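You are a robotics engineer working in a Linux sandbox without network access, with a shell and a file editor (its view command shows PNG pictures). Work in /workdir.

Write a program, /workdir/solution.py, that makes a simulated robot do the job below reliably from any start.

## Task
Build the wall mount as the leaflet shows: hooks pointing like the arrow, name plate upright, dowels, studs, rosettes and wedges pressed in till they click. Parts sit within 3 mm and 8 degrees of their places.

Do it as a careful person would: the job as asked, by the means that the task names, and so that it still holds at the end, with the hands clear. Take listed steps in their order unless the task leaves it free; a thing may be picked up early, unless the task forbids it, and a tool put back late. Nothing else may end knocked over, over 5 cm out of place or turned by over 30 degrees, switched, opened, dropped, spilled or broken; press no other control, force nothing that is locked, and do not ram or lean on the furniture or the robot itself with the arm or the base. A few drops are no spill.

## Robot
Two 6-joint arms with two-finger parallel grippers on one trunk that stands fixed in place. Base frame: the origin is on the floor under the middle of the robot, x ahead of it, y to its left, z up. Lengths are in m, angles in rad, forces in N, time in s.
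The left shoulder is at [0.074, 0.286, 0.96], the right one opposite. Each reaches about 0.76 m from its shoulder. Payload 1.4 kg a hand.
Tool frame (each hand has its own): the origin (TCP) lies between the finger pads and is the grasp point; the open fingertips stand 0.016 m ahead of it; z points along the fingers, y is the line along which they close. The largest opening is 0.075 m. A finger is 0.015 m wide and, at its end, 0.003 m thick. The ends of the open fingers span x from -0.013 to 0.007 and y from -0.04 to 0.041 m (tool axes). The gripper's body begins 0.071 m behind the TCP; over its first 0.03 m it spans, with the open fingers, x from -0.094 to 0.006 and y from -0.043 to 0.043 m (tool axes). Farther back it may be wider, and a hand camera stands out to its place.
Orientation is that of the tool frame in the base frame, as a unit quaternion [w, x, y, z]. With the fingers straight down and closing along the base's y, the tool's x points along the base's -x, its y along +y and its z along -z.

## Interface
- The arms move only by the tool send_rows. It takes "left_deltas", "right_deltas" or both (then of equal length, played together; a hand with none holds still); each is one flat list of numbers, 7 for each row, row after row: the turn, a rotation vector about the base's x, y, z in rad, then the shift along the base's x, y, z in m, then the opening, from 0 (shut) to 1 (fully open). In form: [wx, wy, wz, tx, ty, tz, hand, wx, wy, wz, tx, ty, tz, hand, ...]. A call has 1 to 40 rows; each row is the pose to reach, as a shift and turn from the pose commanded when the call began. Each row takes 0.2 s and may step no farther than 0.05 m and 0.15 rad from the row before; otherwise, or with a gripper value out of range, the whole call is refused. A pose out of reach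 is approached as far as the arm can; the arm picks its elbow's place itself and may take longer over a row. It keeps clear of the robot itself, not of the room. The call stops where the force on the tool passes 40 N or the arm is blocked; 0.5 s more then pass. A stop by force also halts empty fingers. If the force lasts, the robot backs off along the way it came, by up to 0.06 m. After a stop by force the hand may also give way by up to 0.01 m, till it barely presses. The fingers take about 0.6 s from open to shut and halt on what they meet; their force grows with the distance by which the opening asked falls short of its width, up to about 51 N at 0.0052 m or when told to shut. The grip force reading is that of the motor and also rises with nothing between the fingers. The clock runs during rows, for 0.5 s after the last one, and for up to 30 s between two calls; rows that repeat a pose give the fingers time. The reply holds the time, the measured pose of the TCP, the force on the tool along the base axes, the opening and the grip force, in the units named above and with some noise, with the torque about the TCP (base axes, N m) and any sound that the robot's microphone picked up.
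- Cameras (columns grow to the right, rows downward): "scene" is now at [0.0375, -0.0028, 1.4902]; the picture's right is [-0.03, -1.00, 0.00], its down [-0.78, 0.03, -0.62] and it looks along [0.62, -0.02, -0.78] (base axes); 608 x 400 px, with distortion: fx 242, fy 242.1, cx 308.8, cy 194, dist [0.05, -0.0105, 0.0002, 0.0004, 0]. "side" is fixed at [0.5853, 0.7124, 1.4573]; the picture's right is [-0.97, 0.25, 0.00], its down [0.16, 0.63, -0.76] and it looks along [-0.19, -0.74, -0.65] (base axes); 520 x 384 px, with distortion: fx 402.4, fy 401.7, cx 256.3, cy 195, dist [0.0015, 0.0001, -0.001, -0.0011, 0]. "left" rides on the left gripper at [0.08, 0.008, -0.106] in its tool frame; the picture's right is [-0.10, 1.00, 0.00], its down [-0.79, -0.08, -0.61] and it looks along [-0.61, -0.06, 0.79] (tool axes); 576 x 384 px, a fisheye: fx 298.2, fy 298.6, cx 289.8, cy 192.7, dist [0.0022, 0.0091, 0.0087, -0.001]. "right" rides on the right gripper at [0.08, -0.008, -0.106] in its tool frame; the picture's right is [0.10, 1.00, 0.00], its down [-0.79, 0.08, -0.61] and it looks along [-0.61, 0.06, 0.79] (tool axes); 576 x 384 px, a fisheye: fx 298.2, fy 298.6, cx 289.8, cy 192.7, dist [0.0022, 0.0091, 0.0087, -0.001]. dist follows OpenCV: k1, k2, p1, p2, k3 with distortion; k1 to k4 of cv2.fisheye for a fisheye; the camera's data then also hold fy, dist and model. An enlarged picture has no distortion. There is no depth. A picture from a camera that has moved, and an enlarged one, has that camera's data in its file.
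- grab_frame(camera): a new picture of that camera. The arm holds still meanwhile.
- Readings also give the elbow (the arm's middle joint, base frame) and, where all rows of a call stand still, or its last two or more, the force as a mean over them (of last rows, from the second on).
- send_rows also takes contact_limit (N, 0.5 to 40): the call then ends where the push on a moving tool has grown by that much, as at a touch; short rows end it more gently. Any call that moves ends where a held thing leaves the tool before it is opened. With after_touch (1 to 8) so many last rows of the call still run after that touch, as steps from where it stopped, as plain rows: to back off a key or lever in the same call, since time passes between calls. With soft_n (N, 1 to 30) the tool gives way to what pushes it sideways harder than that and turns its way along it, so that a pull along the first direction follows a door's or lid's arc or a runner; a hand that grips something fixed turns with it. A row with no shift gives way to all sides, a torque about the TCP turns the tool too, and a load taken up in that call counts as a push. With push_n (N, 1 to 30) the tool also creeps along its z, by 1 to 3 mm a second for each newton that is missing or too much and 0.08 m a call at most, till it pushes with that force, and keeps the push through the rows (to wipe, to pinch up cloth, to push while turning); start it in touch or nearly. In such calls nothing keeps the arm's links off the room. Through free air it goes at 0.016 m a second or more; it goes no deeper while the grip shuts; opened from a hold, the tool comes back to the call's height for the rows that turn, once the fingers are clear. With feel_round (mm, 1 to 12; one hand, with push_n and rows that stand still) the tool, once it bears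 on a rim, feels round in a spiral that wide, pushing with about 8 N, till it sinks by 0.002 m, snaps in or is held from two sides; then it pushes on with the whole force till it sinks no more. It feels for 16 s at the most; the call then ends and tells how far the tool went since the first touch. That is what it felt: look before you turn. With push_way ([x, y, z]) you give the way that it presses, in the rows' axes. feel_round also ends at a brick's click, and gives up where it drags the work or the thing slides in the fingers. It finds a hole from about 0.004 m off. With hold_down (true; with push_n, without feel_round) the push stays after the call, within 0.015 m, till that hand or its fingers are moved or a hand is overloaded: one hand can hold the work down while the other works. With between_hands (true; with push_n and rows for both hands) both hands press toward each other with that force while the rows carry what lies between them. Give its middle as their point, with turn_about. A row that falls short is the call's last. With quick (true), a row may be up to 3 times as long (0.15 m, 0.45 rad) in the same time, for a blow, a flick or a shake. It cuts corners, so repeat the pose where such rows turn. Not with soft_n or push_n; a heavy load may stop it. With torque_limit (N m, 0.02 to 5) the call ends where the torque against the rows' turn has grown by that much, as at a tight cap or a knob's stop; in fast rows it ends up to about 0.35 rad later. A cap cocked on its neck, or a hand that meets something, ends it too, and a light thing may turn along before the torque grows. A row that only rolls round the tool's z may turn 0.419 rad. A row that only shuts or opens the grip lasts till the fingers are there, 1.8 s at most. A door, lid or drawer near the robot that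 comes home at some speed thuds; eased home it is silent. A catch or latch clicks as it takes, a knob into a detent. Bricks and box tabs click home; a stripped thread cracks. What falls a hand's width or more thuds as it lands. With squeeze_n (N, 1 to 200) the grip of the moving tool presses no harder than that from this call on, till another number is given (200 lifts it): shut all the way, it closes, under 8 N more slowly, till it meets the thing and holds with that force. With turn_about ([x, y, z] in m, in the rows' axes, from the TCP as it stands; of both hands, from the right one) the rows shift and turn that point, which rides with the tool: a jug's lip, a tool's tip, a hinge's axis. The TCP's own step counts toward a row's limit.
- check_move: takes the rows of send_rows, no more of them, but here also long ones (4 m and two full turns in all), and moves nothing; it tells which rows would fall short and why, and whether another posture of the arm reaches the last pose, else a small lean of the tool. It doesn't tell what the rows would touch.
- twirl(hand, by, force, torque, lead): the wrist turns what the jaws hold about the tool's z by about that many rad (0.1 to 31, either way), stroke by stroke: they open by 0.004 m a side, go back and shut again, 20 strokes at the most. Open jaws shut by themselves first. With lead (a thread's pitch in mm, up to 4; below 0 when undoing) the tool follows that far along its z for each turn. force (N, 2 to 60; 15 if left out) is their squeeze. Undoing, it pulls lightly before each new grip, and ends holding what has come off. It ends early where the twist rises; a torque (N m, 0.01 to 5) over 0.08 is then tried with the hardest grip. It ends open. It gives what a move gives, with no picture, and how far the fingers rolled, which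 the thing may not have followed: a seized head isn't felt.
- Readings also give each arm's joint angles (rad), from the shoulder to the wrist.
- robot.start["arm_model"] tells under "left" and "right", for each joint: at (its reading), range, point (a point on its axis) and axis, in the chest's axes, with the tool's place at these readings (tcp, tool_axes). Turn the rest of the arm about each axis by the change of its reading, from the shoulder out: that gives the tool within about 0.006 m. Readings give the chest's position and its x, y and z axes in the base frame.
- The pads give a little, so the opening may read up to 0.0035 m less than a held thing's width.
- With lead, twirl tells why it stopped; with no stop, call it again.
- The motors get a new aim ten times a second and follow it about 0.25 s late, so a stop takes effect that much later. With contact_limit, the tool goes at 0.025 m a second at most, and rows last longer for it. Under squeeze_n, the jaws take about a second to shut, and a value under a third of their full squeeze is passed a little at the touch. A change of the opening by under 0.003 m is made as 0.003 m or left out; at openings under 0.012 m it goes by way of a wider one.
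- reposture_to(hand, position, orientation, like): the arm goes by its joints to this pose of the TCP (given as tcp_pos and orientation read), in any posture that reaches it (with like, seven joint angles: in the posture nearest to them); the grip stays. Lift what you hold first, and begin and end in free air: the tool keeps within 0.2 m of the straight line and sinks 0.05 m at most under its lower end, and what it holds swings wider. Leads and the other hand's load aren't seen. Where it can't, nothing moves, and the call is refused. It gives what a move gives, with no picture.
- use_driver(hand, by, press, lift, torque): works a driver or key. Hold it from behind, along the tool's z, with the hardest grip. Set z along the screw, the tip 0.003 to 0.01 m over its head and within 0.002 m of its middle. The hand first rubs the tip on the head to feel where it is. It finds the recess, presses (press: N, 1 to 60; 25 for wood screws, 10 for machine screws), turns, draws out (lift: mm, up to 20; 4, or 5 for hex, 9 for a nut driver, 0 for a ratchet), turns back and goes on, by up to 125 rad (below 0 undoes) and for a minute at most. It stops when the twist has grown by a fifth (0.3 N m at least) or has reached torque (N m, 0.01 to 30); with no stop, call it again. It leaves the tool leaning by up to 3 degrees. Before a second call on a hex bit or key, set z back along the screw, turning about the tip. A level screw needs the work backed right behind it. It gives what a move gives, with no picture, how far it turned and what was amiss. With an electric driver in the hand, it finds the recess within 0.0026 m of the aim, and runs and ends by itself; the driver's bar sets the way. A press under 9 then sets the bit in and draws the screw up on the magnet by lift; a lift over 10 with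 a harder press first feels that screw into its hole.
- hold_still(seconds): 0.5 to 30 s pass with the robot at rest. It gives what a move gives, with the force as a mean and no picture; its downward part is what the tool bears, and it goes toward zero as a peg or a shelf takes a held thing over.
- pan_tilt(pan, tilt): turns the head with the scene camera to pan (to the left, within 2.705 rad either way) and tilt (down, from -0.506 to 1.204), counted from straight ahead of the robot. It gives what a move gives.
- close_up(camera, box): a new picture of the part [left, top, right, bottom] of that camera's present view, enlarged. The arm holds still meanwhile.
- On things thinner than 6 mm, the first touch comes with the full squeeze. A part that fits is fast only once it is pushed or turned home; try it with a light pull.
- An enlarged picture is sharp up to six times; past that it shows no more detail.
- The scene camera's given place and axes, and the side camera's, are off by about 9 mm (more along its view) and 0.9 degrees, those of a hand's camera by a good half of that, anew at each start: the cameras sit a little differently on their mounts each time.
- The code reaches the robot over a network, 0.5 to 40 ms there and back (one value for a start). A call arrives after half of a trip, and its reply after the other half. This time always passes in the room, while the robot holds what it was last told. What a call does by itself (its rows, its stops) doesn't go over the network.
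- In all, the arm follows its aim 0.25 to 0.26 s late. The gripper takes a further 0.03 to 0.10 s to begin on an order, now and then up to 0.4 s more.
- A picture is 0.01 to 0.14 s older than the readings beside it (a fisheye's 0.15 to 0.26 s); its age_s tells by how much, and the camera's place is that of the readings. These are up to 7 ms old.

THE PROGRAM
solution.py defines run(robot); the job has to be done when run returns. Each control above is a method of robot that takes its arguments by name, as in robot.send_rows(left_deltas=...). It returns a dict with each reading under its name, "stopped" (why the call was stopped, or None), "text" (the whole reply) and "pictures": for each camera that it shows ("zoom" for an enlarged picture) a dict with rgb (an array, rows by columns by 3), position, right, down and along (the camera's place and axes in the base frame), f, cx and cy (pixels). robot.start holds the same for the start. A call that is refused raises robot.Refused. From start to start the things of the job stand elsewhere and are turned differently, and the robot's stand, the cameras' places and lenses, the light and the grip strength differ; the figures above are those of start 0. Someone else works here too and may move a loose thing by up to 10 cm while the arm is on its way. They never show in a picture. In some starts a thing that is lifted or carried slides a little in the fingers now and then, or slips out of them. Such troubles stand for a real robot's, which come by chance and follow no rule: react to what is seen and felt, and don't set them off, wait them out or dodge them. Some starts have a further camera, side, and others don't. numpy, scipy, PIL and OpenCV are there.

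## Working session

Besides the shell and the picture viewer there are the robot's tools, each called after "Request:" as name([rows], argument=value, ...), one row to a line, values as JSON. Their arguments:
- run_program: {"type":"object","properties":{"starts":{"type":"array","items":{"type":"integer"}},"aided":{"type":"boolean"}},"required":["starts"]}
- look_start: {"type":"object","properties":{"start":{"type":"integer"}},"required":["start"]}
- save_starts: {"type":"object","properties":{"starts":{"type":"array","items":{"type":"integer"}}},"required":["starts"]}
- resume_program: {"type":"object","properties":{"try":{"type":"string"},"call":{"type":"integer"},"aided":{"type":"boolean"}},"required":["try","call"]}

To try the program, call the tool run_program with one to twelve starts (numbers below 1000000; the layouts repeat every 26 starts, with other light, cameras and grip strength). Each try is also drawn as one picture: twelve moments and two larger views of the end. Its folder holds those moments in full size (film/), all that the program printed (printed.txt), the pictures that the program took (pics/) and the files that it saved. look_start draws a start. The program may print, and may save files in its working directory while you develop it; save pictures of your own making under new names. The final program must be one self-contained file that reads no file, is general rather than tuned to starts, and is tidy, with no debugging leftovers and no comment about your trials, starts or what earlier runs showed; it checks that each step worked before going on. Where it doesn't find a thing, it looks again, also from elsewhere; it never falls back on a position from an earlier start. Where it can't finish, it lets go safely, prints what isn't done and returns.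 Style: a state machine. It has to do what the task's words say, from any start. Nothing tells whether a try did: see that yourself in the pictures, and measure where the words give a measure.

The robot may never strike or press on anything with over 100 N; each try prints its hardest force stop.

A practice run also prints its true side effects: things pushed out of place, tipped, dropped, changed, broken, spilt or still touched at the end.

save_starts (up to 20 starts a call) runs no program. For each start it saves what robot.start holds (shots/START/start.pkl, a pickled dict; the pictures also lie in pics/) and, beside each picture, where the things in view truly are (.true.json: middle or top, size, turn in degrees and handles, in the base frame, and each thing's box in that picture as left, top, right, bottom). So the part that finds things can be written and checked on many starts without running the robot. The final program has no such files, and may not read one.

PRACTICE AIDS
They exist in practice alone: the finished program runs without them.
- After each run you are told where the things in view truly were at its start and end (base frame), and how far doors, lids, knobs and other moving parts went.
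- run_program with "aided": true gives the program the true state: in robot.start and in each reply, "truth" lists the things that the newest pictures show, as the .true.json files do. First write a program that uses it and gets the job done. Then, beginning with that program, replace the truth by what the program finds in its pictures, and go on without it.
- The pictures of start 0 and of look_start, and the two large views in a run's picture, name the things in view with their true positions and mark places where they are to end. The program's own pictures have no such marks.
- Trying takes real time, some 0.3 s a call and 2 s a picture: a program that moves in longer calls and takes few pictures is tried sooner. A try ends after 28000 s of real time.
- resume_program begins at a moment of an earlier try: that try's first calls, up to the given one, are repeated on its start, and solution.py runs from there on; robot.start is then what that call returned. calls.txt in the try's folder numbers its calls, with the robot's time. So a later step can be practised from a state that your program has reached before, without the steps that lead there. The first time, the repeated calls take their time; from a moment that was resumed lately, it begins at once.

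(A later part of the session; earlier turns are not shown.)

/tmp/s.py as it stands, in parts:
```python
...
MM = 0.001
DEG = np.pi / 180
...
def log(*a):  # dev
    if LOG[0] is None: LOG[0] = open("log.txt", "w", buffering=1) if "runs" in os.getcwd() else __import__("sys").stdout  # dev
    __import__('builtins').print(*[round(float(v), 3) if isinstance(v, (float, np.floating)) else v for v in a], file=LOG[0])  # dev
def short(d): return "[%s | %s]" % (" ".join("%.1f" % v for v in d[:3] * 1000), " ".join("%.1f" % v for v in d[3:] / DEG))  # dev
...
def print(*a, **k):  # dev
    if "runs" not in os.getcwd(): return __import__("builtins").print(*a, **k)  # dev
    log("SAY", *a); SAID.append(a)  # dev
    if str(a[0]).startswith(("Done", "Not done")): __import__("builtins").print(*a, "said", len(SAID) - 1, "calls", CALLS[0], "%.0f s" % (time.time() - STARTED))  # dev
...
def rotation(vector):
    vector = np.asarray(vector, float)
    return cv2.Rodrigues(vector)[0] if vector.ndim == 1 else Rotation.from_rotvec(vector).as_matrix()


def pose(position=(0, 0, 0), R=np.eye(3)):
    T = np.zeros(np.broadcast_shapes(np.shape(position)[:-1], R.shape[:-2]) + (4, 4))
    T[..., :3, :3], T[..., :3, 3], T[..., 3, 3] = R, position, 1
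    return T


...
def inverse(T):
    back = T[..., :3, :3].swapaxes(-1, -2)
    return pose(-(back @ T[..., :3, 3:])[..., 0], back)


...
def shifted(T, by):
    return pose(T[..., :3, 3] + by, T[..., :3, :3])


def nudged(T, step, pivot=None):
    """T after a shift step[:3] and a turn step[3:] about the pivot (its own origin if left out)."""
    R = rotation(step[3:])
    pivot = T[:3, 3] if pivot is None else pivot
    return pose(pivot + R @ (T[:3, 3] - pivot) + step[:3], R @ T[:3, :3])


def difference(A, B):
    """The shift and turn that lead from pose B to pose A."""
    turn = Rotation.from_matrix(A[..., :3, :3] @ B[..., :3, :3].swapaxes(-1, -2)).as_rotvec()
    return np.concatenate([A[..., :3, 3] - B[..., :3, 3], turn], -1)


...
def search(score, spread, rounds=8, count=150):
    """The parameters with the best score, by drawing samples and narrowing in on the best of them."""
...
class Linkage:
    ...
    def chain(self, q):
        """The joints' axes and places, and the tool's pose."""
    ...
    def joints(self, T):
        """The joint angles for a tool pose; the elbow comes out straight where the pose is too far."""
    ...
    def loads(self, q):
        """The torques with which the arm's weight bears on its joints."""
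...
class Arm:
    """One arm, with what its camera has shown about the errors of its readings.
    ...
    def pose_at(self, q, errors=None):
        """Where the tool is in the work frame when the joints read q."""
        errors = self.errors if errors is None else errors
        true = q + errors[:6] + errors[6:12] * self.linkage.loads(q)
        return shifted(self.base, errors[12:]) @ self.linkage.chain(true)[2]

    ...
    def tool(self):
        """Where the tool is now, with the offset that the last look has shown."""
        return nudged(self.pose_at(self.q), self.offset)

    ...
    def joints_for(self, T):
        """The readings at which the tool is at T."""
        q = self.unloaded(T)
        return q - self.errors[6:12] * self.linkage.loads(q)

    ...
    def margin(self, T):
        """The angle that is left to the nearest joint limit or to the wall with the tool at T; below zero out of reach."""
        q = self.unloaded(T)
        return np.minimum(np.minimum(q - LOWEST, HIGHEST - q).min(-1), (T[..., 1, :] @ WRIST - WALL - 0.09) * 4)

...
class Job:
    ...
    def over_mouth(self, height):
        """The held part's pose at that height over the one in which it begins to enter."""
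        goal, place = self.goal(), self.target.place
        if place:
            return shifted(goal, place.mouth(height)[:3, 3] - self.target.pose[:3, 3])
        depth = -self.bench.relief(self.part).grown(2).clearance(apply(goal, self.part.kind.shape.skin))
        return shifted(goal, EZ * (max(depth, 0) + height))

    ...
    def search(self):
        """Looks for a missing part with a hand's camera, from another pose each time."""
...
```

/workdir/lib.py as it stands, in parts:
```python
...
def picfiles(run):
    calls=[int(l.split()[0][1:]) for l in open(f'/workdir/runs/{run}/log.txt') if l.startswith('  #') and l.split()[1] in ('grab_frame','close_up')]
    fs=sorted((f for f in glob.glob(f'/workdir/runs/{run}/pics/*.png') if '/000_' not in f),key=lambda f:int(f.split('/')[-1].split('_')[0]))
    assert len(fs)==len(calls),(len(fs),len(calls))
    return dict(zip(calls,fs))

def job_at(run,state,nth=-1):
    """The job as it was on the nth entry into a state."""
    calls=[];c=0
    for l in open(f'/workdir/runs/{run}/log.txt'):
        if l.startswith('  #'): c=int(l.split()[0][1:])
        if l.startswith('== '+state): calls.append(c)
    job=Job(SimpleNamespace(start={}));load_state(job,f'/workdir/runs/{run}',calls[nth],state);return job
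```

```bash
cd /workdir; echo "--- 26"; W=170 ./lg 016_start26 'NR>=378 && NR<=400 || NR>=440 && NR<=462'; echo '--- 71';  W=170 ./lg 016_start71 'NR>=325 && NR<=352 || NR>=440 && NR<=462 || NR>=498 && NR<=514'
```

```text
--- 26
held [0.0 -0.1 -0.1 | 0.2 -0.1 0.0] 0.897 0.983 at [   0.2 -135.2   10.7] axis [0.2 0.1]
== PUSH rosette 879 s, cpu 87, 436 MB
  #453 t634 right 15 {'contact_limit': 31} at [  -0.2 -131.8   37.1] F [1.3, 0.1, 4.6] gap 26.5/52 heard: snap
== RELEASE rosette 889 s, cpu 87, 436 MB
placed rosette clicked
== SURVEY rosette 891 s, cpu 87, 436 MB
tray at [0.0 0.2 -0.0 | 0.0 0.0 0.0] 0.728
== PLAN None 898 s, cpu 89, 436 MB
route rosette 2.303 [(1, [0.0, 135.0, 8.0], 1.0)]
plan right 2.303 width 28.0 ('+35/-45', 7.0, array([-222.1, -203.8,  -11. ])) ('+35/30', 4.5, array([  0., 135.,   8.])) grip [-4.303  0.    29.747]
== APPROACH rosette 898 s, cpu 90, 436 MB
refit rosette [-0.7 1.9 -0.0 | -0.4 -0.7 0.0] 0.494 at [-222.8 -201.9  -11. ]
refit rosette [-0.2 -0.3 -0.3 | -0.4 -0.3 -0.0] 0.382 at [-223.  -202.2  -11.4]
== GRASP rosette 907 s, cpu 90, 436 MB
miss [-1.0 -0.3 -0.6 | 0.1 0.5 -0.2]
SAY grasp: the fingers did not shut on the rosette as planned
== RECOVER rosette 911 s, cpu 90, 436 MB
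== SURVEY rosette 911 s, cpu 90, 436 MB
tray at [0.0 0.2 -0.0 | 0.0 0.0 0.0] 0.728
confirm rosette [-223.213 -202.034    1.681] -0.676 False
found rosette 1.455 [-217.4 -220.9    2.1] [-0. -0.  1.] -0.171
== PLAN None 918 s, cpu 93, 436 MB
== EXAMINE rosette 918 s, cpu 93, 436 MB
== CARRY rosette 1005 s, cpu 109, 436 MB
== ALIGN rosette 1011 s, cpu 110, 436 MB
held [0.1 -0.0 -0.1 | 0.0 -0.1 0.0] 0.834 0.989 at [-158.8  -13.3   26.9] axis [28.5 49.7]
miss [-0.3 -2.0 10.0 | -0.3 -0.2 0.2]
held [-0.0 0.0 0.1 | 0.0 0.1 0.0] 0.858 0.989 at [-159.3  -11.2   16.5] axis [28.6 49.7]
miss [-0.7 0.1 -0.4 | -0.5 -0.1 0.1]
== ENTER rosette 1017 s, cpu 110, 436 MB
== PUSH rosette 1017 s, cpu 110, 436 MB
held [0.0 -0.0 -0.0 | -0.0 0.0 -0.0] 0.79 0.988 at [-156.6  -11.2   13.9] axis [28.7 49.6]
== RELEASE rosette 1022 s, cpu 110, 436 MB
== CHECK rosette 1023 s, cpu 110, 436 MB
refit rosette [0.8 1.7 -0.6 | -0.7 0.4 2.1] 0.265 at [-155.8   -9.5   13.3]
SAY The rosette is not where it was taken to be.
confirm wedge [-145.098 -378.169   18.   ] None False
confirm wedge [ -75.035 -378.133   18.   ] None False
confirm wedge [  -4.998 -378.125   18.   ] None False
confirm hook [-174.59   220.489   35.028] None False
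confirm wedge [  65.022 -378.113   18.   ] None False
confirm hook [-41.341 377.263  35.003] None False
confirm hook [-180.547  416.552   35.018] None False
confirm hook [ 51.379 387.639  35.041] None False
== SURVEY rosette 1028 s, cpu 113, 436 MB
tray at [0.0 0.2 -0.0 | 0.0 0.0 0.0] 0.726
--- 71
guide plate [0.4 -0.1 0.0 | -0.2 -0.1 -0.2] 123 0.5
miss [-5.1 -0.8 5.7 | 0.4 0.5 0.2]
held [0.0 -0.0 0.1 | 0.0 0.2 0.0] 0.839 0.985 at [ -3.2 -31.   29.5] axis [ 0.  -0.4]
guide plate [0.6 -0.1 0.0 | -0.2 -0.1 0.4] 120 0.489
miss [-3.5 0.0 -1.5 | 0.4 0.0 -0.1]
held [-0.0 0.0 -0.0 | -0.1 -0.1 -0.0] 0.826 0.985 at [ -3.2 -34.7  28.2] axis [ 0.5 -0. ]
miss [-3.6 -3.7 -2.8 | 0.0 0.5 -0.2]
held [0.1 0.0 -0.1 | -0.0 0.0 -0.0] 0.84 0.985 at [ -1.6 -33.4  31.5] axis [-0.3  0. ]
miss [-2.0 -2.3 0.5 | -0.0 -0.3 0.1]
held [-0.0 0.1 -0.0 | -0.1 -0.1 -0.0] 0.841 0.985 at [ -3.1 -34.6  30.5] axis [0.2 0.4]
miss [-3.4 -3.6 -0.5 | -0.4 0.2 0.0]
held [0.1 -0.0 -0.0 | 0.0 0.1 0.0] 0.838 0.985 at [ -1.6 -33.2  31. ] axis [-0.2  0.1]
miss [-1.9 -2.2 -0.0 | -0.1 -0.2 0.0]
held [-0.0 0.0 0.0 | -0.1 -0.1 -0.0] 0.863 0.985 at [ -1.7 -33.   33.8] axis [-0.3 -0.2]
miss [-2.1 -2.0 2.8 | 0.2 -0.3 0.0]
== ENTER stud 768 s, cpu 79, 433 MB
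  #415 t550 right 17 {'contact_limit': 12} at [  1.8 -29.   66.5] F [-2.4, -1.7, -0.6] gap 12.6/53 stopped in row 11 (right hand): the force on the tool changed by as muc
held [-0.1 0.1 -0.0 | -0.1 -0.2 -0.0] 0.84 0.985 at [ -1.7 -35.1  28.1] axis [-0.2  1.5]
BLOCKED
== ALIGN stud 777 s, cpu 79, 433 MB
held [-0.0 0.0 0.0 | -0.0 -0.0 -0.0] 0.827 0.985 at [ -6.  -36.5  34.1] axis [0.9 0.6]
guide plate [0.0 0.5 0.0 | -0.2 -0.1 0.2] 126 0.028
SAY align: the plate does not show in its place
== RECOVER stud 780 s, cpu 79, 433 MB
release at [-158.   90.    2.] -20/150 False
== CARRY stud 781 s, cpu 80, 433 MB
== ALIGN stud 784 s, cpu 80, 433 MB
held [0.0 0.1 -0.1 | -0.2 0.0 -0.0] 0.873 0.985 at [-154.7   89.3   35.9] axis [-0.1 -0.2]
tray at [0.1 0.1 -0.0 | -0.0 0.0 0.0] 0.736
== PLAN None 968 s, cpu 97, 433 MB
route rosette 1.693 [(0, [0.0, 135.0, 8.0], 1.0)]
plan left 1.693 width 28.0 ('+0/-0', 7.0, array([-35.7, 335.3,   0. ])) ('+0/-105', 7.0, array([  0., 135.,   8.])) grip [-2.5 -0.  30. ]
== APPROACH rosette 969 s, cpu 98, 433 MB
refit rosette [-0.6 -0.2 1.0 | -0.1 -0.0 -180.0] 0.803 at [-36.3 335.1   1. ]
== PLAN rosette 975 s, cpu 98, 433 MB
route rosette 1.693 [(0, [0.0, 135.0, 8.0], 1.0)]
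plan left 1.693 width 28.0 ('-0/-90', 7.0, array([-36.3, 335.1,   1. ])) ('+0/-105', 7.0, array([  0., 135.,   8.])) grip [-2.5 -0.  30. ]
== APPROACH rosette 975 s, cpu 99, 433 MB
refit rosette [0.4 0.2 0.1 | 0.0 0.1 -0.0] 0.85 at [-35.9 335.3   1.1]
refit rosette [-0.2 0.3 0.1 | 0.2 -0.0 -0.0] 0.269 at [-36.1 335.6   1.2]
SAY The rosette is not where it was taken to be.
confirm hook [-148.436  264.782   35.013] None False
confirm hook [-154.739  205.508   35.033] None False
confirm wedge [  -4.94  -378.077   18.   ] None False
confirm wedge [ -74.937 -378.113   18.   ] None False
confirm wedge [  65.121 -378.109   18.   ] None False
confirm wedge [-144.992 -378.122   18.   ] None False
found rosette 0.786 [-131.   347.5   13. ] [-0. -0. -1.] 179.928
== PLAN rosette 989 s, cpu 102, 433 MB
route rosette 5.969 [(0, [-150.0, 0.0, 26.0], -1.0), (1, [-159.0, -11.0, 14.0], 0.0), (0, [0.0, 135.0, 8.0], 1.0)]
plan left 5.969 width 28.0 ('+5/-90', 7.0, array([-131. ,  347.5,   26.1])) ('+5/-0', 7.0, array([-150. ,    0. ,   26.1])) grip [3.58  0.    5.265]
miss [-2.1 0.8 0.8 | 0.3 -0.0 0.4]
held [0.0 0.0 -0.0 | 0.0 -0.0 0.0] 0.798 0.989 at [-159.5  -10.8   15.6] axis [28.5 49.7]
miss [-0.9 0.5 -1.3 | 0.2 0.3 0.2]
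== ENTER rosette 1076 s, cpu 116, 445 MB
== PUSH rosette 1076 s, cpu 116, 445 MB
held [-0.0 0.0 0.0 | 0.0 0.0 0.0] 0.82 0.989 at [-158.   -11.4   14.7] axis [28.4 49.8]
== RELEASE rosette 1081 s, cpu 116, 445 MB
== CHECK rosette 1083 s, cpu 116, 445 MB
refit rosette [2.0 -0.4 0.9 | -2.6 1.4 5.2] 0.181 at [-156.1  -11.8   15.6]
SAY The rosette is not where it was taken to be.
confirm wedge [-144.992 -378.122   18.   ] None False
confirm wedge [ -74.937 -378.113   18.   ] None False
confirm wedge [  -4.94  -378.077   18.   ] None False
confirm hook [-154.739  205.508   35.033] None False
confirm wedge [  65.121 -378.109   18.   ] None False
confirm hook [-148.436  264.782   35.013] None False
confirm hook [-120.963  418.59    35.023] None False
```

```bash
cd /workdir; python3 - <<'E'
import glob,cv2,numpy as np,re
def calls(run,pat):
    c=0;out=[]
    for l in open(f'runs/{run}/log.txt'):
        if l.startswith('  #'): c=int(l.split()[0][1:])
        if l.startswith('refit') and re.search(pat,l):
            s=float(l.split(']')[1].split()[0])
            out.append((c,s))
    return out
ims=[]
for run in ('016_start26','016_start71','016_start34','016_start27','016_start28'):
    for c,s in calls(run,'rosette|dowel'):
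        if s<0.5:
            f=glob.glob(f'runs/{run}/dbg/{c:04d}_refit.jpg')[0]
            im=cv2.imread(f);h,w=im.shape[:2];k=300/max(h,w);im=cv2.resize(im,None,fx=k,fy=k,interpolation=cv2.INTER_AREA)
            im=(255*(im/255.)**.7).astype('u1')
            M=np.zeros((300,300,3),'u1');M[:im.shape[0],:im.shape[1]]=im
            cv2.putText(M,f'{run[-2:]} #{c} {s}',(3,14),0,.5,(0,0,255),1);ims.append(M)
print(len(ims))
ims=ims[:16];ims+=[ims[0]*0]*(-len(ims)%4)
cv2.imwrite('v/a.png',np.vstack([np.hstack(ims[k:k+4]) for k in range(0,len(ims),4)]))
E
```

```text
8
```

View /workdir/v/a.png

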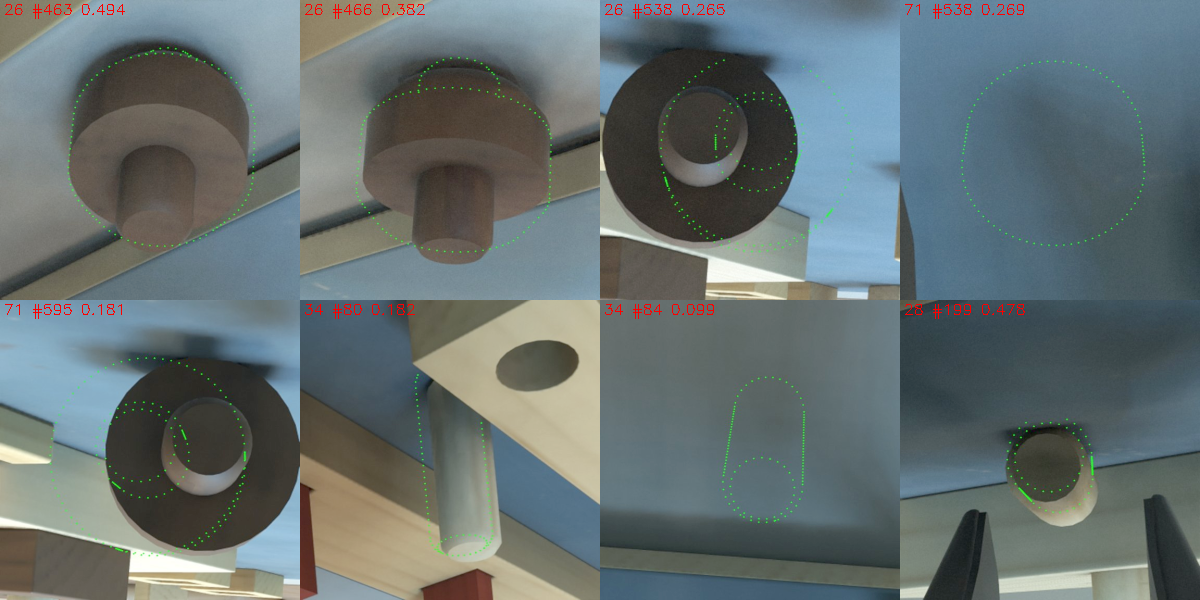

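```bash
cd /workdir; n=$(grep -n "== ENTER stud 768" runs/016_start71/log.txt | cut -d: -f1); sed -n "$((n-62)),$((n+3))p" runs/016_start71/log.txt | grep -v -E "grab_frame|close_up" | cut -c1-190
```

```text
look right False 181 0.791 [0.3 0.4 0.0 | -0.0 -0.1 0.0]
miss [0.6 0.7 0.3 | -0.1 0.0 -0.1]
  #391 t521 right 2  at [-205.  -361.6   27.1] F [1.4, -0.9, -0.6] gap 12.6/53
     lag [1.0 -1.3 -1.6 | 0.0 -0.1 0.4]
look right False 191 0.826 [0.1 0.5 -0.2 | -0.1 0.1 0.1]
held [0.2 -0.6 -0.2 | 1.7 0.0 0.2] 0.83 0.985 at [-206.3 -360.1  -10.8] axis [0.7 1.9]
== CARRY stud 731 s, cpu 76, 433 MB
  #394 t528 right 31  at [ -2.6 -27.7  75.7] F [1.0, 2.1, -0.2] gap 12.6/53
     lag [1.3 -1.6 3.6 | -0.4 -0.2 -0.2]
== ALIGN stud 736 s, cpu 76, 433 MB
look right False 554 0.838 [-3.3 -2.6 -1.6 | -0.1 0.2 -0.0]
held [-0.0 0.0 -0.1 | -0.0 -0.1 -0.0] 0.854 0.985 at [ -5.  -31.9  36.7] axis [ 0.5 -0.4]
guide plate [0.4 -0.1 0.0 | -0.2 -0.1 -0.2] 123 0.5
miss [-5.1 -0.8 5.7 | 0.4 0.5 0.2]
  #397 t531 right 11 {'contact_limit': 12} at [  0.  -26.6  68.4] F [1.1, 1.3, 0.2] gap 12.6/53
     lag [1.8 -0.4 1.5 | -0.4 -0.2 -0.1]
look right False 522 0.848 [-1.2 -0.4 0.1 | 0.1 -0.0 0.0]
held [0.0 -0.0 0.1 | 0.0 0.2 0.0] 0.839 0.985 at [ -3.2 -31.   29.5] axis [ 0.  -0.4]
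guide plate [0.6 -0.1 0.0 | -0.2 -0.1 0.4] 120 0.489
miss [-3.5 0.0 -1.5 | 0.4 0.0 -0.1]
  #400 t534 right 11 {'contact_limit': 12} at [  0.5 -29.8  67.3] F [1.9, 1.5, 0.0] gap 12.6/53
     lag [1.9 1.0 3.3 | -0.4 -0.4 0.2]
look right False 513 0.851 [-0.5 -0.3 -0.3 | -0.0 0.0 0.0]
held [-0.0 0.0 -0.0 | -0.1 -0.1 -0.0] 0.826 0.985 at [ -3.2 -34.7  28.2] axis [ 0.5 -0. ]
miss [-3.6 -3.7 -2.8 | 0.0 0.5 -0.2]
  #403 t537 right 12 {'contact_limit': 12} at [  2.2 -27.2  70. ] F [-0.8, 0.1, -0.5] gap 12.6/53
     lag [0.7 -0.6 2.2 | -0.4 -0.1 -0.1]
look right False 529 0.846 [-0.8 -1.5 0.4 | -0.0 -0.1 -0.1]
held [0.1 0.0 -0.1 | -0.0 0.0 -0.0] 0.84 0.985 at [ -1.6 -33.4  31.5] axis [-0.3  0. ]
miss [-2.0 -2.3 0.5 | -0.0 -0.3 0.1]
  #406 t541 right 11 {'contact_limit': 12} at [  0.5 -28.7  69.3] F [1.0, 1.3, -0.2] gap 12.6/53
     lag [1.4 0.7 1.9 | -0.1 -0.3 0.0]
look right False 530 0.849 [0.3 0.4 -0.4 | -0.0 -0.1 0.1]
held [-0.0 0.1 -0.0 | -0.1 -0.1 -0.0] 0.841 0.985 at [ -3.1 -34.6  30.5] axis [0.2 0.4]
miss [-3.4 -3.6 -0.5 | -0.4 0.2 0.0]
  #409 t544 right 12 {'contact_limit': 12} at [  1.6 -28.1  69.7] F [1.1, 0.9, -0.4] gap 12.6/53
     lag [0.8 1.0 1.5 | -0.0 -0.0 -0.1]
look right False 526 0.846 [-0.1 0.4 -0.0 | 0.0 0.1 -0.1]
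held [0.1 -0.0 -0.0 | 0.0 0.1 0.0] 0.838 0.985 at [ -1.6 -33.2  31. ] axis [-0.2  0.1]
miss [-1.9 -2.2 -0.0 | -0.1 -0.2 0.0]
  #412 t547 right 11 {'contact_limit': 12} at [  2.6 -27.2  71.8] F [-1.4, -1.0, 0.6] gap 12.6/53
     lag [-0.7 -0.1 -1.2 | -0.3 0.2 -0.1]
look right False 534 0.848 [-1.4 -1.0 0.6 | 0.0 -0.2 0.1]
held [-0.0 0.0 0.0 | -0.1 -0.1 -0.0] 0.863 0.985 at [ -1.7 -33.   33.8] axis [-0.3 -0.2]
miss [-2.1 -2.0 2.8 | 0.2 -0.3 0.0]
== ENTER stud 768 s, cpu 79, 433 MB
  #415 t550 right 17 {'contact_limit': 12} at [  1.8 -29.   66.5] F [-2.4, -1.7, -0.6] gap 12.6/53 stopped in row 11 (right hand): the force on the tool changed by as much as was asked; the 
     lag [-0.0 1.6 -17.4 | 0.8 0.5 -0.1]
```

```bash
cd /workdir; grep -n "^== ENTER" runs/016_start71/log.txt | cat -n | grep "768 s"; grep -n "^plan" runs/016_start71/log.txt | sed -n 8,14p | cut -c1-220; cat > exp/t1.py <<'E'
from lib import *
calls=[l for l in open('runs/016_start71/log.txt') if l.startswith('== ENTER')]
n=[i for i,l in enumerate(calls) if '768 s' in l][0]
job=job_at('016_start71','ENTER',n)
a=job.arm
print(a.hand,a.q/DEG,a.errors[:6]/DEG,a.errors[6:12]/DEG,a.errors[12:]/MM,short(a.offset),short(a.lag))
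T=a.tool
q=a.joints_for(nudged(T,-a.offset));print(q/DEG,short(difference(nudged(a.pose_at(q),a.offset),T)))
g=job.over_mouth(3*MM)@inverse(job.held)
q=a.joints_for(nudged(g,-a.offset));print(q/DEG,short(difference(nudged(a.pose_at(q),a.offset),g)),a.margin(g))
print(short(difference(a.tool@job.held,job.part.pose)))
print(short(difference(a.linkage.chain(a.linkage.joints(a.commanded))[2],a.commanded)))
E
./py exp/t1.py
```

```text
    12	1043:== ENTER stud 768 s, cpu 79, 433 MB
787:plan left 1.481 width 32.0 ('-20/90', 7.0, array([ 1.5,  1.4, 18.4])) ('-20/90', 7.0, array([ 0.,  0., 19.])) grip [ 0.     9.926 20.101]
871:plan left 2.257 width 14.0 ('+20/60', 7.0, array([-117.9,  131.1,    0. ])) ('+20/-30', 4.5, array([ 0., 31.,  9.])) grip [-0.986  0.    37.943]
959:plan right 2.389 width 14.0 ('-20/-15', 7.0, array([-205.9, -360. ,  -11. ])) ('-20/135', 4.5, array([  0., -31.,   9.])) grip [ 1.926  0.    37.601]
1126:plan right 2.148 width 14.0 ('-5/150', 7.0, array([-157.1,   90.9,    1.4])) ('-5/-90', 7.0, array([  0., -31.,   9.])) grip [-1.401 -0.    37.67 ]
1214:plan right 1.694 width 28.0 ('-5/-30', 7.0, array([-197.1, -300. ,    0. ])) ('-5/-75', 7.0, array([   0., -135.,    8.])) grip [-1.401 -0.    30.17 ]
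1224:plan right 1.694 width 28.0 ('-5/-60', 7.0, array([-197.4, -299.9,    1. ])) ('-5/-75', 7.0, array([   0., -135.,    8.])) grip [-1.401  0.    30.17 ]
1331:plan left 1.693 width 28.0 ('+0/-0', 7.0, array([-35.7, 335.3,   0. ])) ('+0/-105', 7.0, array([  0., 135.,   8.])) grip [-2.5 -0.  30. ]
right [ 39.9046  78.2987  19.369   79.1735 108.7466 -97.0573] [ 0.2116 -1.1646 -0.144   2.7318  1.3981  2.336 ] [ 0.      0.0675  0.047   0.1286  0.7744 -0.    ] [ 19.6062  -3.1864 -15.1509] [-5.6 -4.0 -0.7 | 0.0 -0.1 0.0] [-0.6 -0.1 -1.1 | -0.3 0.2 -0.1]
[ 39.9046  78.2979  19.3697  79.1767 108.7461 -97.0573] [-0.0 -0.0 0.0 | -0.0 0.0 0.0]
[ 39.9101  81.4611  13.6614  82.1503 108.7152 -97.0296] [-2.8 -2.3 -0.6 | -0.0 0.0 -0.0] 0.032698422208629896
[0.0 0.0 0.0 | 0.0 0.0 -0.0]
[0.0 0.0 0.0 | -0.0 0.0 0.0]
```

```bash
cd /workdir; cat > exp/t2.py <<'E'
from lib import *
def model(a,q,e):
    true=q+e[:6]+e[6:12]*a.linkage.loads(q)
    T=shifted(a.base,e[12:15])@a.linkage.chain(true)[2]
    T=T@pose(e[15:18],rotation(e[18:21]))
    return pose(R=rotation(e[21:24]))@T
res={}
for run in ('016_start26','016_start27','016_start28','016_start34','016_start71'):
    job=job_at(run,'FINISH')
    for a in job.rig.arms:
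        q,seen=map(np.array,zip(*a.sightings));seen=a.base@seen
        noise=np.repeat([0.7*MM,0.15*DEG],3)
        line=f'{run[-2:]} {a.hand} n={len(q)}'
        for name,ext in (('now',[1e-6]*9),('tool',[.002]*3+[1e-6]*6),('tool+rot',[.002]*3+[.5*DEG]*3+[1e-6]*3),('all',[.002]*3+[.5*DEG]*3+[.7*DEG]*3),('baserot',[1e-6]*6+[.7*DEG]*3)):
            U=np.r_[Arm.USUAL,np.zeros(9)];S=np.r_[Arm.SPREAD,ext]
            def mis(x):
                off=difference(seen,model(a,q,U+x*S))/noise
                return np.r_[(off/(1+(off/3)**2)**.25).ravel(),x]
            e=U+least_squares(mis,np.zeros(24),max_nfev=20).x*S
            d=np.linalg.norm(difference(seen,model(a,q,e))[:,:3],axis=1)/MM
            line+=f' | {name} {np.sqrt((d**2).mean()):.2f} max {d.max():.1f}'
        print(line)
        U=np.r_[Arm.USUAL,np.zeros(9)];S=np.r_[Arm.SPREAD,[.002]*3+[.5*DEG]*3+[.7*DEG]*3]
        e=U+least_squares(mis,np.zeros(24),max_nfev=20).x*S
        print('     tool',(e[15:18]/MM).round(1),(e[18:21]/DEG).round(2),'base',(e[21:]/DEG).round(2),(e[12:15]/MM).round(1),'flex',(e[6:12]/DEG).round(2))
E
./py exp/t2.py
```

```text
26 left n=63 | now 1.75 max 4.0 | tool 1.65 max 3.5 | tool+rot 1.71 max 3.4 | all 0.99 max 2.5 | baserot 1.06 max 2.8
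     tool [-0.2  0.1 -0.8] [ 0.11 -0.14 -0.  ] base [ 0.06 -1.23  0.02] [ 7.  -3.  -9.6] flex [-0.    0.04  0.04  0.33  0.76 -0.  ]
26 right n=148 | now 1.72 max 5.0 | tool 1.61 max 5.1 | tool+rot 1.54 max 5.1 | all 1.01 max 2.6 | baserot 1.11 max 2.8
     tool [-0.4 -0.4 -1.1] [ 0.1  -0.27 -0.16] base [-0.01 -1.15  0.25] [ 19.6   1.3 -10.9] flex [-0.    0.03  0.04  0.38  1.25 -0.  ]
27 left n=86 | now 1.87 max 4.2 | tool 1.84 max 4.1 | tool+rot 1.81 max 4.1 | all 1.18 max 2.9 | baserot 1.25 max 2.6
     tool [-0.3  0.2 -0.7] [-0.02 -0.16 -0.1 ] base [ 0.08 -0.87 -0.27] [14.4  6.6  5.8] flex [0.   0.05 0.05 0.5  0.97 0.  ]
27 right n=88 | now 1.34 max 3.2 | tool 1.30 max 3.1 | tool+rot 1.26 max 2.9 | all 0.70 max 1.6 | baserot 0.79 max 1.6
     tool [-0.2 -0.  -1.1] [ 0.15 -0.29 -0.04] base [ 0.03 -1.16  0.13] [14.6  7.5 10.7] flex [-0.    0.03  0.04  0.38  1.03  0.  ]
28 left n=106 | now 2.57 max 6.3 | tool 2.52 max 6.3 | tool+rot 2.49 max 6.1 | all 1.15 max 3.2 | baserot 1.27 max 3.7
     tool [-0.6 -0.2 -0.8] [ 0.06 -0.14 -0.15] base [ 0.16 -1.25 -0.3 ] [13.1  4.2 13.4] flex [-0.    0.05  0.04  0.32  0.69 -0.  ]
28 right n=93 | now 1.75 max 4.4 | tool 1.69 max 4.3 | tool+rot 1.64 max 4.3 | all 1.20 max 5.3 | baserot 1.28 max 5.6
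     tool [-0.3  0.2 -0.6] [ 0.07 -0.17  0.1 ] base [-0.14 -0.74  0.17] [12.7 -0.3 10.4] flex [-0.    0.02  0.08  0.3   1.05  0.  ]
34 left n=102 | now 2.44 max 7.4 | tool 2.38 max 7.6 | tool+rot 2.35 max 7.2 | all 1.13 max 5.0 | baserot 1.26 max 5.1
     tool [-0.6 -0.3 -1. ] [ 0.15 -0.19 -0.2 ] base [ 0.07 -1.36 -0.03] [-2.3 -0.5 26.1] flex [0.   0.04 0.03 0.3  1.13 0.  ]
34 right n=80 | now 1.98 max 5.3 | tool 1.83 max 5.1 | tool+rot 1.77 max 5.0 | all 1.07 max 3.2 | baserot 1.12 max 3.1
     tool [-0.2  0.1 -0.7] [ 0.09 -0.24  0.01] base [-0.25 -0.81 -0.12] [-10.   -7.8  20.6] flex [0.   0.03 0.04 0.29 1.13 0.  ]
71 left n=86 | now 1.32 max 2.7 | tool 1.24 max 2.5 | tool+rot 1.23 max 2.5 | all 1.10 max 2.3 | baserot 1.15 max 2.4
     tool [-0.   0.1 -1.1] [-0.1  -0.01 -0.27] base [ 0.01 -0.49 -0.29] [18.2 -3.4 -9.8] flex [-0.    0.04  0.07  0.32  0.74 -0.  ]
71 right n=123 | now 2.14 max 8.0 | tool 1.94 max 7.2 | tool+rot 1.95 max 7.2 | all 1.56 max 6.7 | baserot 1.71 max 7.2
     tool [-0.1  0.5 -0.5] [ 0.04 -0.24  0.12] base [ 0.16 -0.98  0.34] [21.3  0.4 -5. ] flex [-0.    0.05  0.02  0.35  1.13 -0.  ]
```

```bash
cd /workdir; cat ed.py; cat > exp/t2.py <<'E'
from lib import *
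def model(a,q,e):
    true=q+e[:6]+e[6:12]*a.linkage.loads(q)
    T=a.linkage.chain(true)[2]
    return nudged(a.base,e[12:18],a.shoulder)@T@pose(e[18:21])
A=[]
for run in ('016_start26','016_start27','016_start28','016_start34','016_start71'):
    job=job_at(run,'FINISH')
    for a in job.rig.arms:
        q,seen=map(np.array,zip(*a.sightings));seen=a.base@seen
        noise=np.repeat([0.7*MM,0.15*DEG],3)
        U=np.r_[Arm.USUAL,0,0*DEG,0,0,0,0];S=np.r_[Arm.SPREAD,[1.5*DEG]*3,[.002]*3]
        def mis(x,k=slice(None)):
            off=difference(seen[k],model(a,q[k],U+x*S))/noise
            return np.r_[(off/(1+(off/3)**2)**.25).ravel(),x]
        e=U+least_squares(mis,np.zeros(21),max_nfev=20).x*S
        d=np.linalg.norm(difference(seen,model(a,q,e))[:,:3],axis=1)/MM
        print(run[-2:],a.hand[0],'%.2f %.1f'%(np.sqrt((d**2).mean()),d.max()),'zero',(e[:6]/DEG).round(1),'flex',(e[7:11]/DEG).round(2),'foot',(e[12:15]/MM).round(),(e[15:18]/DEG).round(2),'tool',(e[18:]/MM).round(1));A.append(e)
        if 0: print(np.c_[q/DEG,difference(seen,model(a,q,e))[:,:3]/MM][d>3].round(1))
A=np.array(A);print((A.mean(0)/np.r_[[DEG]*12,[MM]*3,[DEG]*3,[MM]*3]).round(2));print((A.std(0)/np.r_[[DEG]*12,[MM]*3,[DEG]*3,[MM]*3]).round(2))
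E
./py exp/t2.py
```

```text
import re
def sub(f,a,b,n=1):
    f='/workdir/src/'+f if '/' not in f else '/workdir/'+f
    t=open(f).read(); assert t.count(a)>=1,(f,a); open(f,'w').write(t.replace(a,b) if n==0 else t.replace(a,b,n))
def fn(f,name,new):
    """Replaces the def (or class) of that name."""
    f='/workdir/src/'+f;L=open(f).read().split('\n')
    i=[k for k,l in enumerate(L) if re.match(r'\s*(def|class) %s\b'%name,l)];assert len(i)==1,(f,name,i);i=i[0]
    ind=len(L[i])-len(L[i].lstrip());j=i+1
    while j<len(L) and (not L[j].strip() or len(L[j])-len(L[j].lstrip())>ind): j+=1
    while not L[j-1].strip(): j-=1
    new=new.strip('\n').split('\n') if new.strip() else []
    if not new:
        while j<len(L) and not L[j].strip(): j+=1
    open(f,'w').write('\n'.join(L[:i]+new+L[j:]))
26 l 1.01 2.4 zero [-0.5  0.4  0.  -0.3 -0.7 -0.1] flex [0.05 0.01 0.15 0.78] foot [  2.  -3. -20.] [ 0.12 -1.16  0.26] tool [-0.1  0.1 -0.9]
26 r 1.03 2.7 zero [ 0.2  0.5  0.2  1.2 -0.3 -3.1] flex [0.04 0.05 0.25 1.31] foot [ 16.  -1. -22.] [ 0.01 -1.31  0.12] tool [-0.3 -0.3 -1.5]
27 l 1.19 2.9 zero [-0.6  0.  -0.2  3.1 -0.5  1.6] flex [0.05 0.05 0.43 0.73] foot [12.  8. -1.] [ 0.05 -0.93  0.34] tool [-0.3  0.3 -1.1]
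27 r 0.72 1.6 zero [ 0.4  0.2 -0.1  1.  -0.9 -0.6] flex [0.05 0.04 0.31 0.86] foot [11.  7.  0.] [-0.01 -1.19  0.21] tool [-0.2  0.  -1.5]
28 l 1.16 3.2 zero [ 0.1  0.3 -0.1  2.5 -0.9  2.7] flex [0.05 0.04 0.25 0.7 ] foot [10.  6.  4.] [ 0.16 -1.28 -0.08] tool [-0.5 -0.  -0.9]
28 r 1.23 5.4 zero [-0.4  0.4 -0.5  3.6 -1.5  1.8] flex [0.02 0.08 0.2  0.81] foot [11. -1.  5.] [-0.16 -0.76 -0.24] tool [-0.2  0.1 -0.9]
34 l 1.18 5.4 zero [ 0.4  0.5  0.4  0.3 -1.   3.7] flex [0.04 0.03 0.17 0.74] foot [-7. -0. 13.] [ 0.08 -1.39 -0.24] tool [-0.5 -0.1 -1.5]
34 r 1.07 3.1 zero [-0.7  0.5 -0.1  1.1 -1.5  0.3] flex [0.03 0.03 0.14 0.76] foot [-14.  -6.  14.] [-0.22 -0.95 -0.41] tool [ 0.   0.1 -1.1]
71 l 1.09 2.3 zero [ 0.5 -0.2 -0.5  1.7  1.6  4.6] flex [0.04 0.07 0.35 0.6 ] foot [ 18.  -1. -14.] [ 0.04 -0.46 -0.26] tool [-0.   0.3 -1.2]
71 r 1.60 6.8 zero [ 0.1 -0.2  0.2  2.5  1.2  2.4] flex [0.06 0.01 0.19 0.78] foot [ 20.  -3. -15.] [ 0.09 -0.85  0.05] tool [ 0.   0.5 -1. ]
[-0.05  0.24 -0.06  1.66 -0.44  1.32 -0.    0.04  0.04  0.24  0.81  0.    7.93  0.63 -3.64  0.02 -1.03 -0.03 -0.22  0.1  -1.15]
[ 0.43  0.26  0.26  1.18  0.99  2.14  0.    0.01  0.02  0.09  0.18  0.   10.44  4.55 12.54  0.11  0.28  0.24  0.2   0.2   0.23]
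```

```bash
cd /workdir; W=175 A=1 ./lg 016_start28 'NR>=0' | awk '/release at \[-146/{f=1} f{print; n++} n>42{exit}'; W=175 ./lg 016_start28 'NR>=712 && NR<=727'
```

```text
release at [-146.    0.    0.] -2/120 False
== CARRY wedge 1562 s, cpu 155, 447 MB
  #852 t1157 right 24  at [-148.7   -1.7   42.6] F [0.3, 0.0, 0.2] gap 17.1/53
== ALIGN wedge 1569 s, cpu 155, 447 MB
held [0.0 -0.0 -0.0 | -0.1 -0.0 0.0] 0.865 0.972 at [-147.6   -3.1   11.4] axis [0.2 0.3]
miss [-1.6 -3.1 8.4 | -0.3 0.2 -0.5]
  #855 t1160 right 11 {'contact_limit': 12} at [-148.9    1.9   35.4] F [0.5, 1.3, 3.6] gap 17.1/53
held [0.1 -0.0 -0.1 | -0.0 0.0 -0.0] 0.85 0.976 at [-149.6    1.8    4.8] axis [0.3 0.3]
miss [-3.6 1.8 1.8 | -0.3 0.3 0.2]
  #858 t1164 right 11 {'contact_limit': 12} at [-147.3    0.3   34.9] F [0.9, 2.5, 6.0] gap 17.1/53
held [-0.0 0.0 0.0 | -0.1 -0.0 0.0] 0.841 0.976 at [-147.6    0.9    4.7] axis [-0.1 -0.2]
miss [-1.6 0.9 1.7 | 0.2 -0.1 0.1]
== ENTER wedge 1587 s, cpu 156, 447 MB
== PUSH wedge 1587 s, cpu 156, 447 MB
  #861 t1166 right 9 {'contact_limit': 16} at [-146.7    0.    33.7] F [-2.1, -0.2, 9.7] gap 17.1/53
held [-0.0 -0.0 -0.0 | 0.0 -0.0 -0.1] 0.861 0.976 at [-147.2    0.7    4.7] axis [0.2 0.3]
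SAY push: the wedge stops short
== RECOVER wedge 1595 s, cpu 156, 447 MB
  #864 t1167 right 2  at [-146.6    0.    33.7] F [-1.9, -0.5, 9.9] gap 17.1/53
release at [-146.    0.    0.] -2/-30 False
== CARRY wedge 1598 s, cpu 156, 447 MB
  #865 t1174 right 28  at [-144.6   -0.2   37.3] F [0.0, -0.7, 1.0] gap 17.1/54
== ALIGN wedge 1606 s, cpu 156, 447 MB
held [0.4 -0.2 -0.0 | 0.1 0.5 0.1] 0.724 0.976 at [-144.    -2.4    7.3] axis [0.4 0.4]
miss [2.0 -2.4 4.3 | -0.4 0.4 -0.1]
  #868 t1177 right 11 {'contact_limit': 12} at [-146.9    1.4   34.5] F [-1.0, -1.0, 1.6] gap 17.1/52 stopped in row 8 (right hand): the force on the tool changed by as much a
SAY align: the hand or the wedge met something on the way down
== RECOVER wedge 1614 s, cpu 157, 447 MB
  #869 t1178 right 2  at [-147.1    1.6   34.5] F [0.3, -0.5, 2.2] gap 17.1/53
release at [-106. -188.    0.] -2/-0 False
== CARRY wedge 1617 s, cpu 157, 447 MB
  #870 t1182 right 16  at [-105.8 -185.    42.3] F [-1.0, 0.4, 1.2] gap 17.1/53
== ALIGN wedge 1624 s, cpu 157, 447 MB
held [-0.3 0.2 -0.2 | -0.2 -0.6 -0.1] 0.874 0.977 at [-103.6 -186.5   14. ] axis [-1.  -0.2]
miss [2.4 1.5 11.0 | 0.2 -1.0 -0.2]
  #873 t1185 right 11 {'contact_limit': 12} at [-108.2 -185.3   32.3] F [-0.5, 0.3, 4.9] gap 17.1/53
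held [-0.0 -0.1 0.1 | -0.0 -0.0 -0.0] 0.875 0.976 at [-107.2 -185.     4.6] axis [-0.1 -0.3]
miss [-1.2 3.0 1.6 | 0.3 -0.1 0.4]
  #876 t1188 right 11 {'contact_limit': 12} at [-107.2 -186.9   32.4] F [-0.1, -0.2, 6.3] gap 17.1/52
held [-0.0 0.0 0.0 | -0.1 0.0 -0.0] 0.876 0.976 at [-106.8 -186.3    4.6] axis [ 0.2 -0.4]
miss [-0.8 1.7 1.6 | 0.4 0.2 -0.2]
== ENTER wedge 1647 s, cpu 158, 447 MB
== PUSH wedge 1647 s, cpu 158, 447 MB
route wedge 5.837 [(1, [-146.0, 0.0, 0.0], 1.0), (0, [28.0, 75.0, 25.0], 1.0)]
plan right 5.796 width 18.0 ('+0/-0', 7.0, array([  -4.9, -378.1,    0. ])) ('+0/-0', 7.0, array([-146.,    0.,    0.])) grip [-2.5 -0.  34.5]
== APPROACH wedge 1524 s, cpu 152, 447 MB
refit wedge [-0.3 0.0 0.2 | -0.3 0.3 0.2] 0.617 at [  -5.2 -378.1    0.2]
refit wedge [-0.3 -0.1 0.3 | -0.0 0.1 -0.2] 0.693 at [  -5.5 -378.2    0.5]
== GRASP wedge 1536 s, cpu 153, 447 MB
miss [0.7 0.2 1.8 | 0.5 0.1 -0.3]
miss [-1.6 -0.7 -1.1 | 0.2 0.4 -0.1]
miss [-0.2 -0.7 0.2 | 0.2 0.5 -0.1]
  slid? [1.2 -0.1 0.8 | -0.4 -0.7 0.1] 0.372 [3.5 -0.1 2.1 | -0.3 -5.4 0.1] 0.764
held [-3.5 -0.1 -2.1 | 0.3 -5.4 -0.1] 0.764 0.943 at [  -1.9 -378.8    2.5] axis [-5.1  0.3]
== CARRY wedge 1550 s, cpu 154, 447 MB
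== ALIGN wedge 1559 s, cpu 154, 447 MB
  slid? [-0.8 0.0 0.3 | 0.0 1.0 -0.0] 0.466 [-4.4 -0.4 3.6 | -0.1 3.2 -0.0] 0.855
held [4.7 -0.4 -3.3 | 0.1 3.2 0.1] 0.855 0.971 at [-143.2    0.3   20.7] axis [ 2.1 -0.2]
release at [-146.    0.    0.] -2/120 False
```

```bash
cd /workdir; W=175 ./lg 016_start40 | tail -32; cat src/45_gripper.py | sed -n 1,62p
```

```text
miss [-0.4 -0.6 11.1 | 0.5 0.1 -0.3]
held [-0.1 -0.1 0.1 | 0.6 -0.0 -0.0] 0.751 0.987 at [-1.2 74.6 42.2] axis [0.2 0.4]
miss [-1.2 -0.4 -0.8 | -0.4 0.2 -0.3]
held [0.1 0.1 -0.1 | -0.2 0.0 -0.0] 0.721 0.987 at [-0.4 74.9 43.3] axis [ 0.1 -0.2]
miss [-0.4 -0.1 0.3 | 0.2 0.1 0.4]
== ENTER batten 433 s, cpu 49, 439 MB
held [0.1 0.1 -0.2 | -0.3 -0.1 -0.0] 0.7 0.926 at [ 0.  75.2 19.4] axis [-0.  -0.5]
== PUSH batten 438 s, cpu 49, 439 MB
held [-0.0 -0.0 0.1 | 0.1 -0.0 0.0] 0.703 0.922 at [ 0.3 75.6 19.5] axis [ 0.  -0.2]
== RELEASE batten 442 s, cpu 50, 439 MB
== CHECK batten 444 s, cpu 50, 439 MB
refit batten [0.0 -0.0 -0.3 | -0.3 -0.1 -0.1] 0.741 at [ 0.4 75.5 19.2]
placed batten [0.4 0.5 0.2 | -0.1 -0.0 -0.1] home True
== SURVEY batten 445 s, cpu 50, 439 MB
tray at [-0.1 0.1 -0.0 | -0.0 0.0 0.0] 0.794
== PLAN None 452 s, cpu 52, 440 MB
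== EXAMINE plate 453 s, cpu 52, 440 MB
examine left +0/-90 [-209.732  -96.413   75.989]
== CHECK plate 457 s, cpu 53, 440 MB
label 0.175 0.0
refit plate [0.5 -0.8 -2.6 | 0.2 0.5 0.3] 0.556 at [-207.1  -82.3   -5.6]
== SURVEY plate 460 s, cpu 53, 440 MB
tray at [-0.1 0.1 -0.0 | -0.0 0.0 0.0] 0.793
== PLAN None 468 s, cpu 55, 440 MB
== DRAG plate 468 s, cpu 55, 440 MB
SAY No hand can take the plate as it lies.
== FINISH plate 469 s, cpu 55, 440 MB
   final dowel [-0.3 0.1 -0.7 | -0.4 1.4 -0.0] 0.671
   final batten [-0.1 0.3 1.1 | -0.3 0.2 -0.0] 0.681
   final dowel [-0.2 0.1 -0.7 | 0.1 1.6 0.0] 0.7
   final batten [0.2 -0.4 0.8 | -0.4 0.2 -0.1] 0.712
SAY Not done: 1 x plate, 2 x stud, 2 x rosette, 4 x hook, 4 x wedge
# ---------------------------------------------------------------- the gripper, in the tool frame

# Cuts through a finger: z, its far edge's x, and its thickness. The edge on the camera's side is straight.
FINGER = np.array([(16, -5, 3), (-12.6, -31, 7.3), (-38, -56, 18), (-48, -73, 22), (-54, -95, 25),
                   (-72, -95, 28)]) * MM
FINGER_EDGE = 7 * MM
TIP = 16 * MM
CAMERA = np.array([0.08, 0, -0.106, 1])
WRIST = np.array([-0.044, 0, -0.1663, 1])


@functools.lru_cache(maxsize=None)
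def gripper_shape(gap_mm):
    """The fingers and the body, as far as the hand's own camera sees them."""
    shape = Shape(1)
    for side in (-1, 1):
        for cuts in zip(FINGER, FINGER[1:]):
            shape.solids.append(Solid([(x, side * (gap_mm * MM / 2 + y), z) for z, far, thick in cuts
                                       for x in (far, FINGER_EDGE) for y in (0, thick)]))
    shape.solids.append(Solid(box_corners((-0.094, 0.008), (-0.046, 0.046), (-0.101, -0.06))))
    return shape


def finger_outline(view, gap):
    """The fingers' contours against the room, for a view whose pose is given in the tool frame."""
    strokes = [((7, 3.2, 11), (7, 7.3, -12.6), 16, EY), ((7, 7.3, -12.6), (7, 18.8, -40), 20, EY),
               ((6, 0.8, 16), (6, 2.2, 16), 8, EZ)]
    if gap > 0.05:
        strokes.append(((-14.8, 0, 5), (-37.9, 0, -30), 12, -EY))
    points, outs = [], []
    for mirror, (a, b, count, away) in itertools.product(((1, 1, 1), (1, -1, 1)), strokes):
        a, b = ((np.array(end) * MM + EY * gap / 2) * mirror for end in (a, b))
        points.append(a + (np.arange(count)[:, None] + 0.5) / count * (b - a))
        out = unit(np.cross(b - a, points[-1] - view.eye))
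        outs.append(out * np.sign(out @ (away * mirror))[:, None])
    points, outs = np.vstack(points), np.vstack(outs)
    keep = view.holds(view.project(points))
    return Outline(points[keep], outs[keep], np.ones(keep.sum(), bool), -np.ones(keep.sum()))


def find_mount(views, gaps):
    """The camera's true pose in the tool frame, from the empty fingers in its pictures; and the fit's support."""
    told = views[0].pose
    line, light = finger_outline(views[0], gaps[0]), np.log(views[0].blurred(1.5).sum(2) + 0.01)

    def contrast(step):
        outside, inside = (sample(light, views[0].project(line.points + line.out * by, nudged(told, step)))
                           for by in (2 * MM, -2 * MM))
        return np.tanh(outside - inside).mean()

    prior = np.repeat([6 * MM, 0.3 * DEG], 3)
    x, _ = search(contrast, prior)
    for reach in (6, 3, 2):
        for view in views:
            view.pose = nudged(told, x)
        matches = [EdgeMatch(v, finger_outline(v, gap), reach * v.focal[0] / 400) for v, gap in zip(views, gaps)]
        x, _, weights = fit_edges(matches, lambda m, step: m.view.project(m.line.points, nudged(told, step)),
                                  prior, np.geomspace(1.0, 0.4, 6), x)
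    return nudged(told, x), weights.mean()


@functools.lru_cache(maxsize=None)
```

```bash
cd /workdir; ls runs/016_start28/dbg | awk -F_ '$1>=835 && $1<=890' | tr '\n' ' '; python3 - <<'E'
import glob,cv2,numpy as np
fs=[f for f in sorted(glob.glob('/workdir/runs/016_start28/dbg/*.jpg')) if 843<=int(f.split('/')[-1][:4])<=864 and 'held' in f][:6]
ims=[]
for f in fs:
    im=cv2.imread(f);h,w=im.shape[:2];k=400/max(h,w);im=cv2.resize(im,None,fx=k,fy=k,interpolation=cv2.INTER_AREA)
    im=(255*(im/255.)**.7).astype('u1')
    M=np.zeros((400,400,3),'u1');M[:im.shape[0],:im.shape[1]]=im
    cv2.putText(M,f.split('/')[-1],(3,14),0,.5,(0,0,255),1);ims.append(M)
ims+=[ims[0]*0]*(-len(ims)%3)
cv2.imwrite('/workdir/v/a.png',np.vstack([np.hstack(ims[k:k+3]) for k in range(0,len(ims),3)]))
E
```

```text
0836_refit.jpg 0839_refit.jpg 0848_held.jpg 0851_held.jpg 0854_held.jpg 0857_held.jpg 0860_held.jpg 0863_held.jpg 0867_held.jpg 0872_held.jpg 0875_held.jpg 0878_held.jpg 0881_held.jpg 
```

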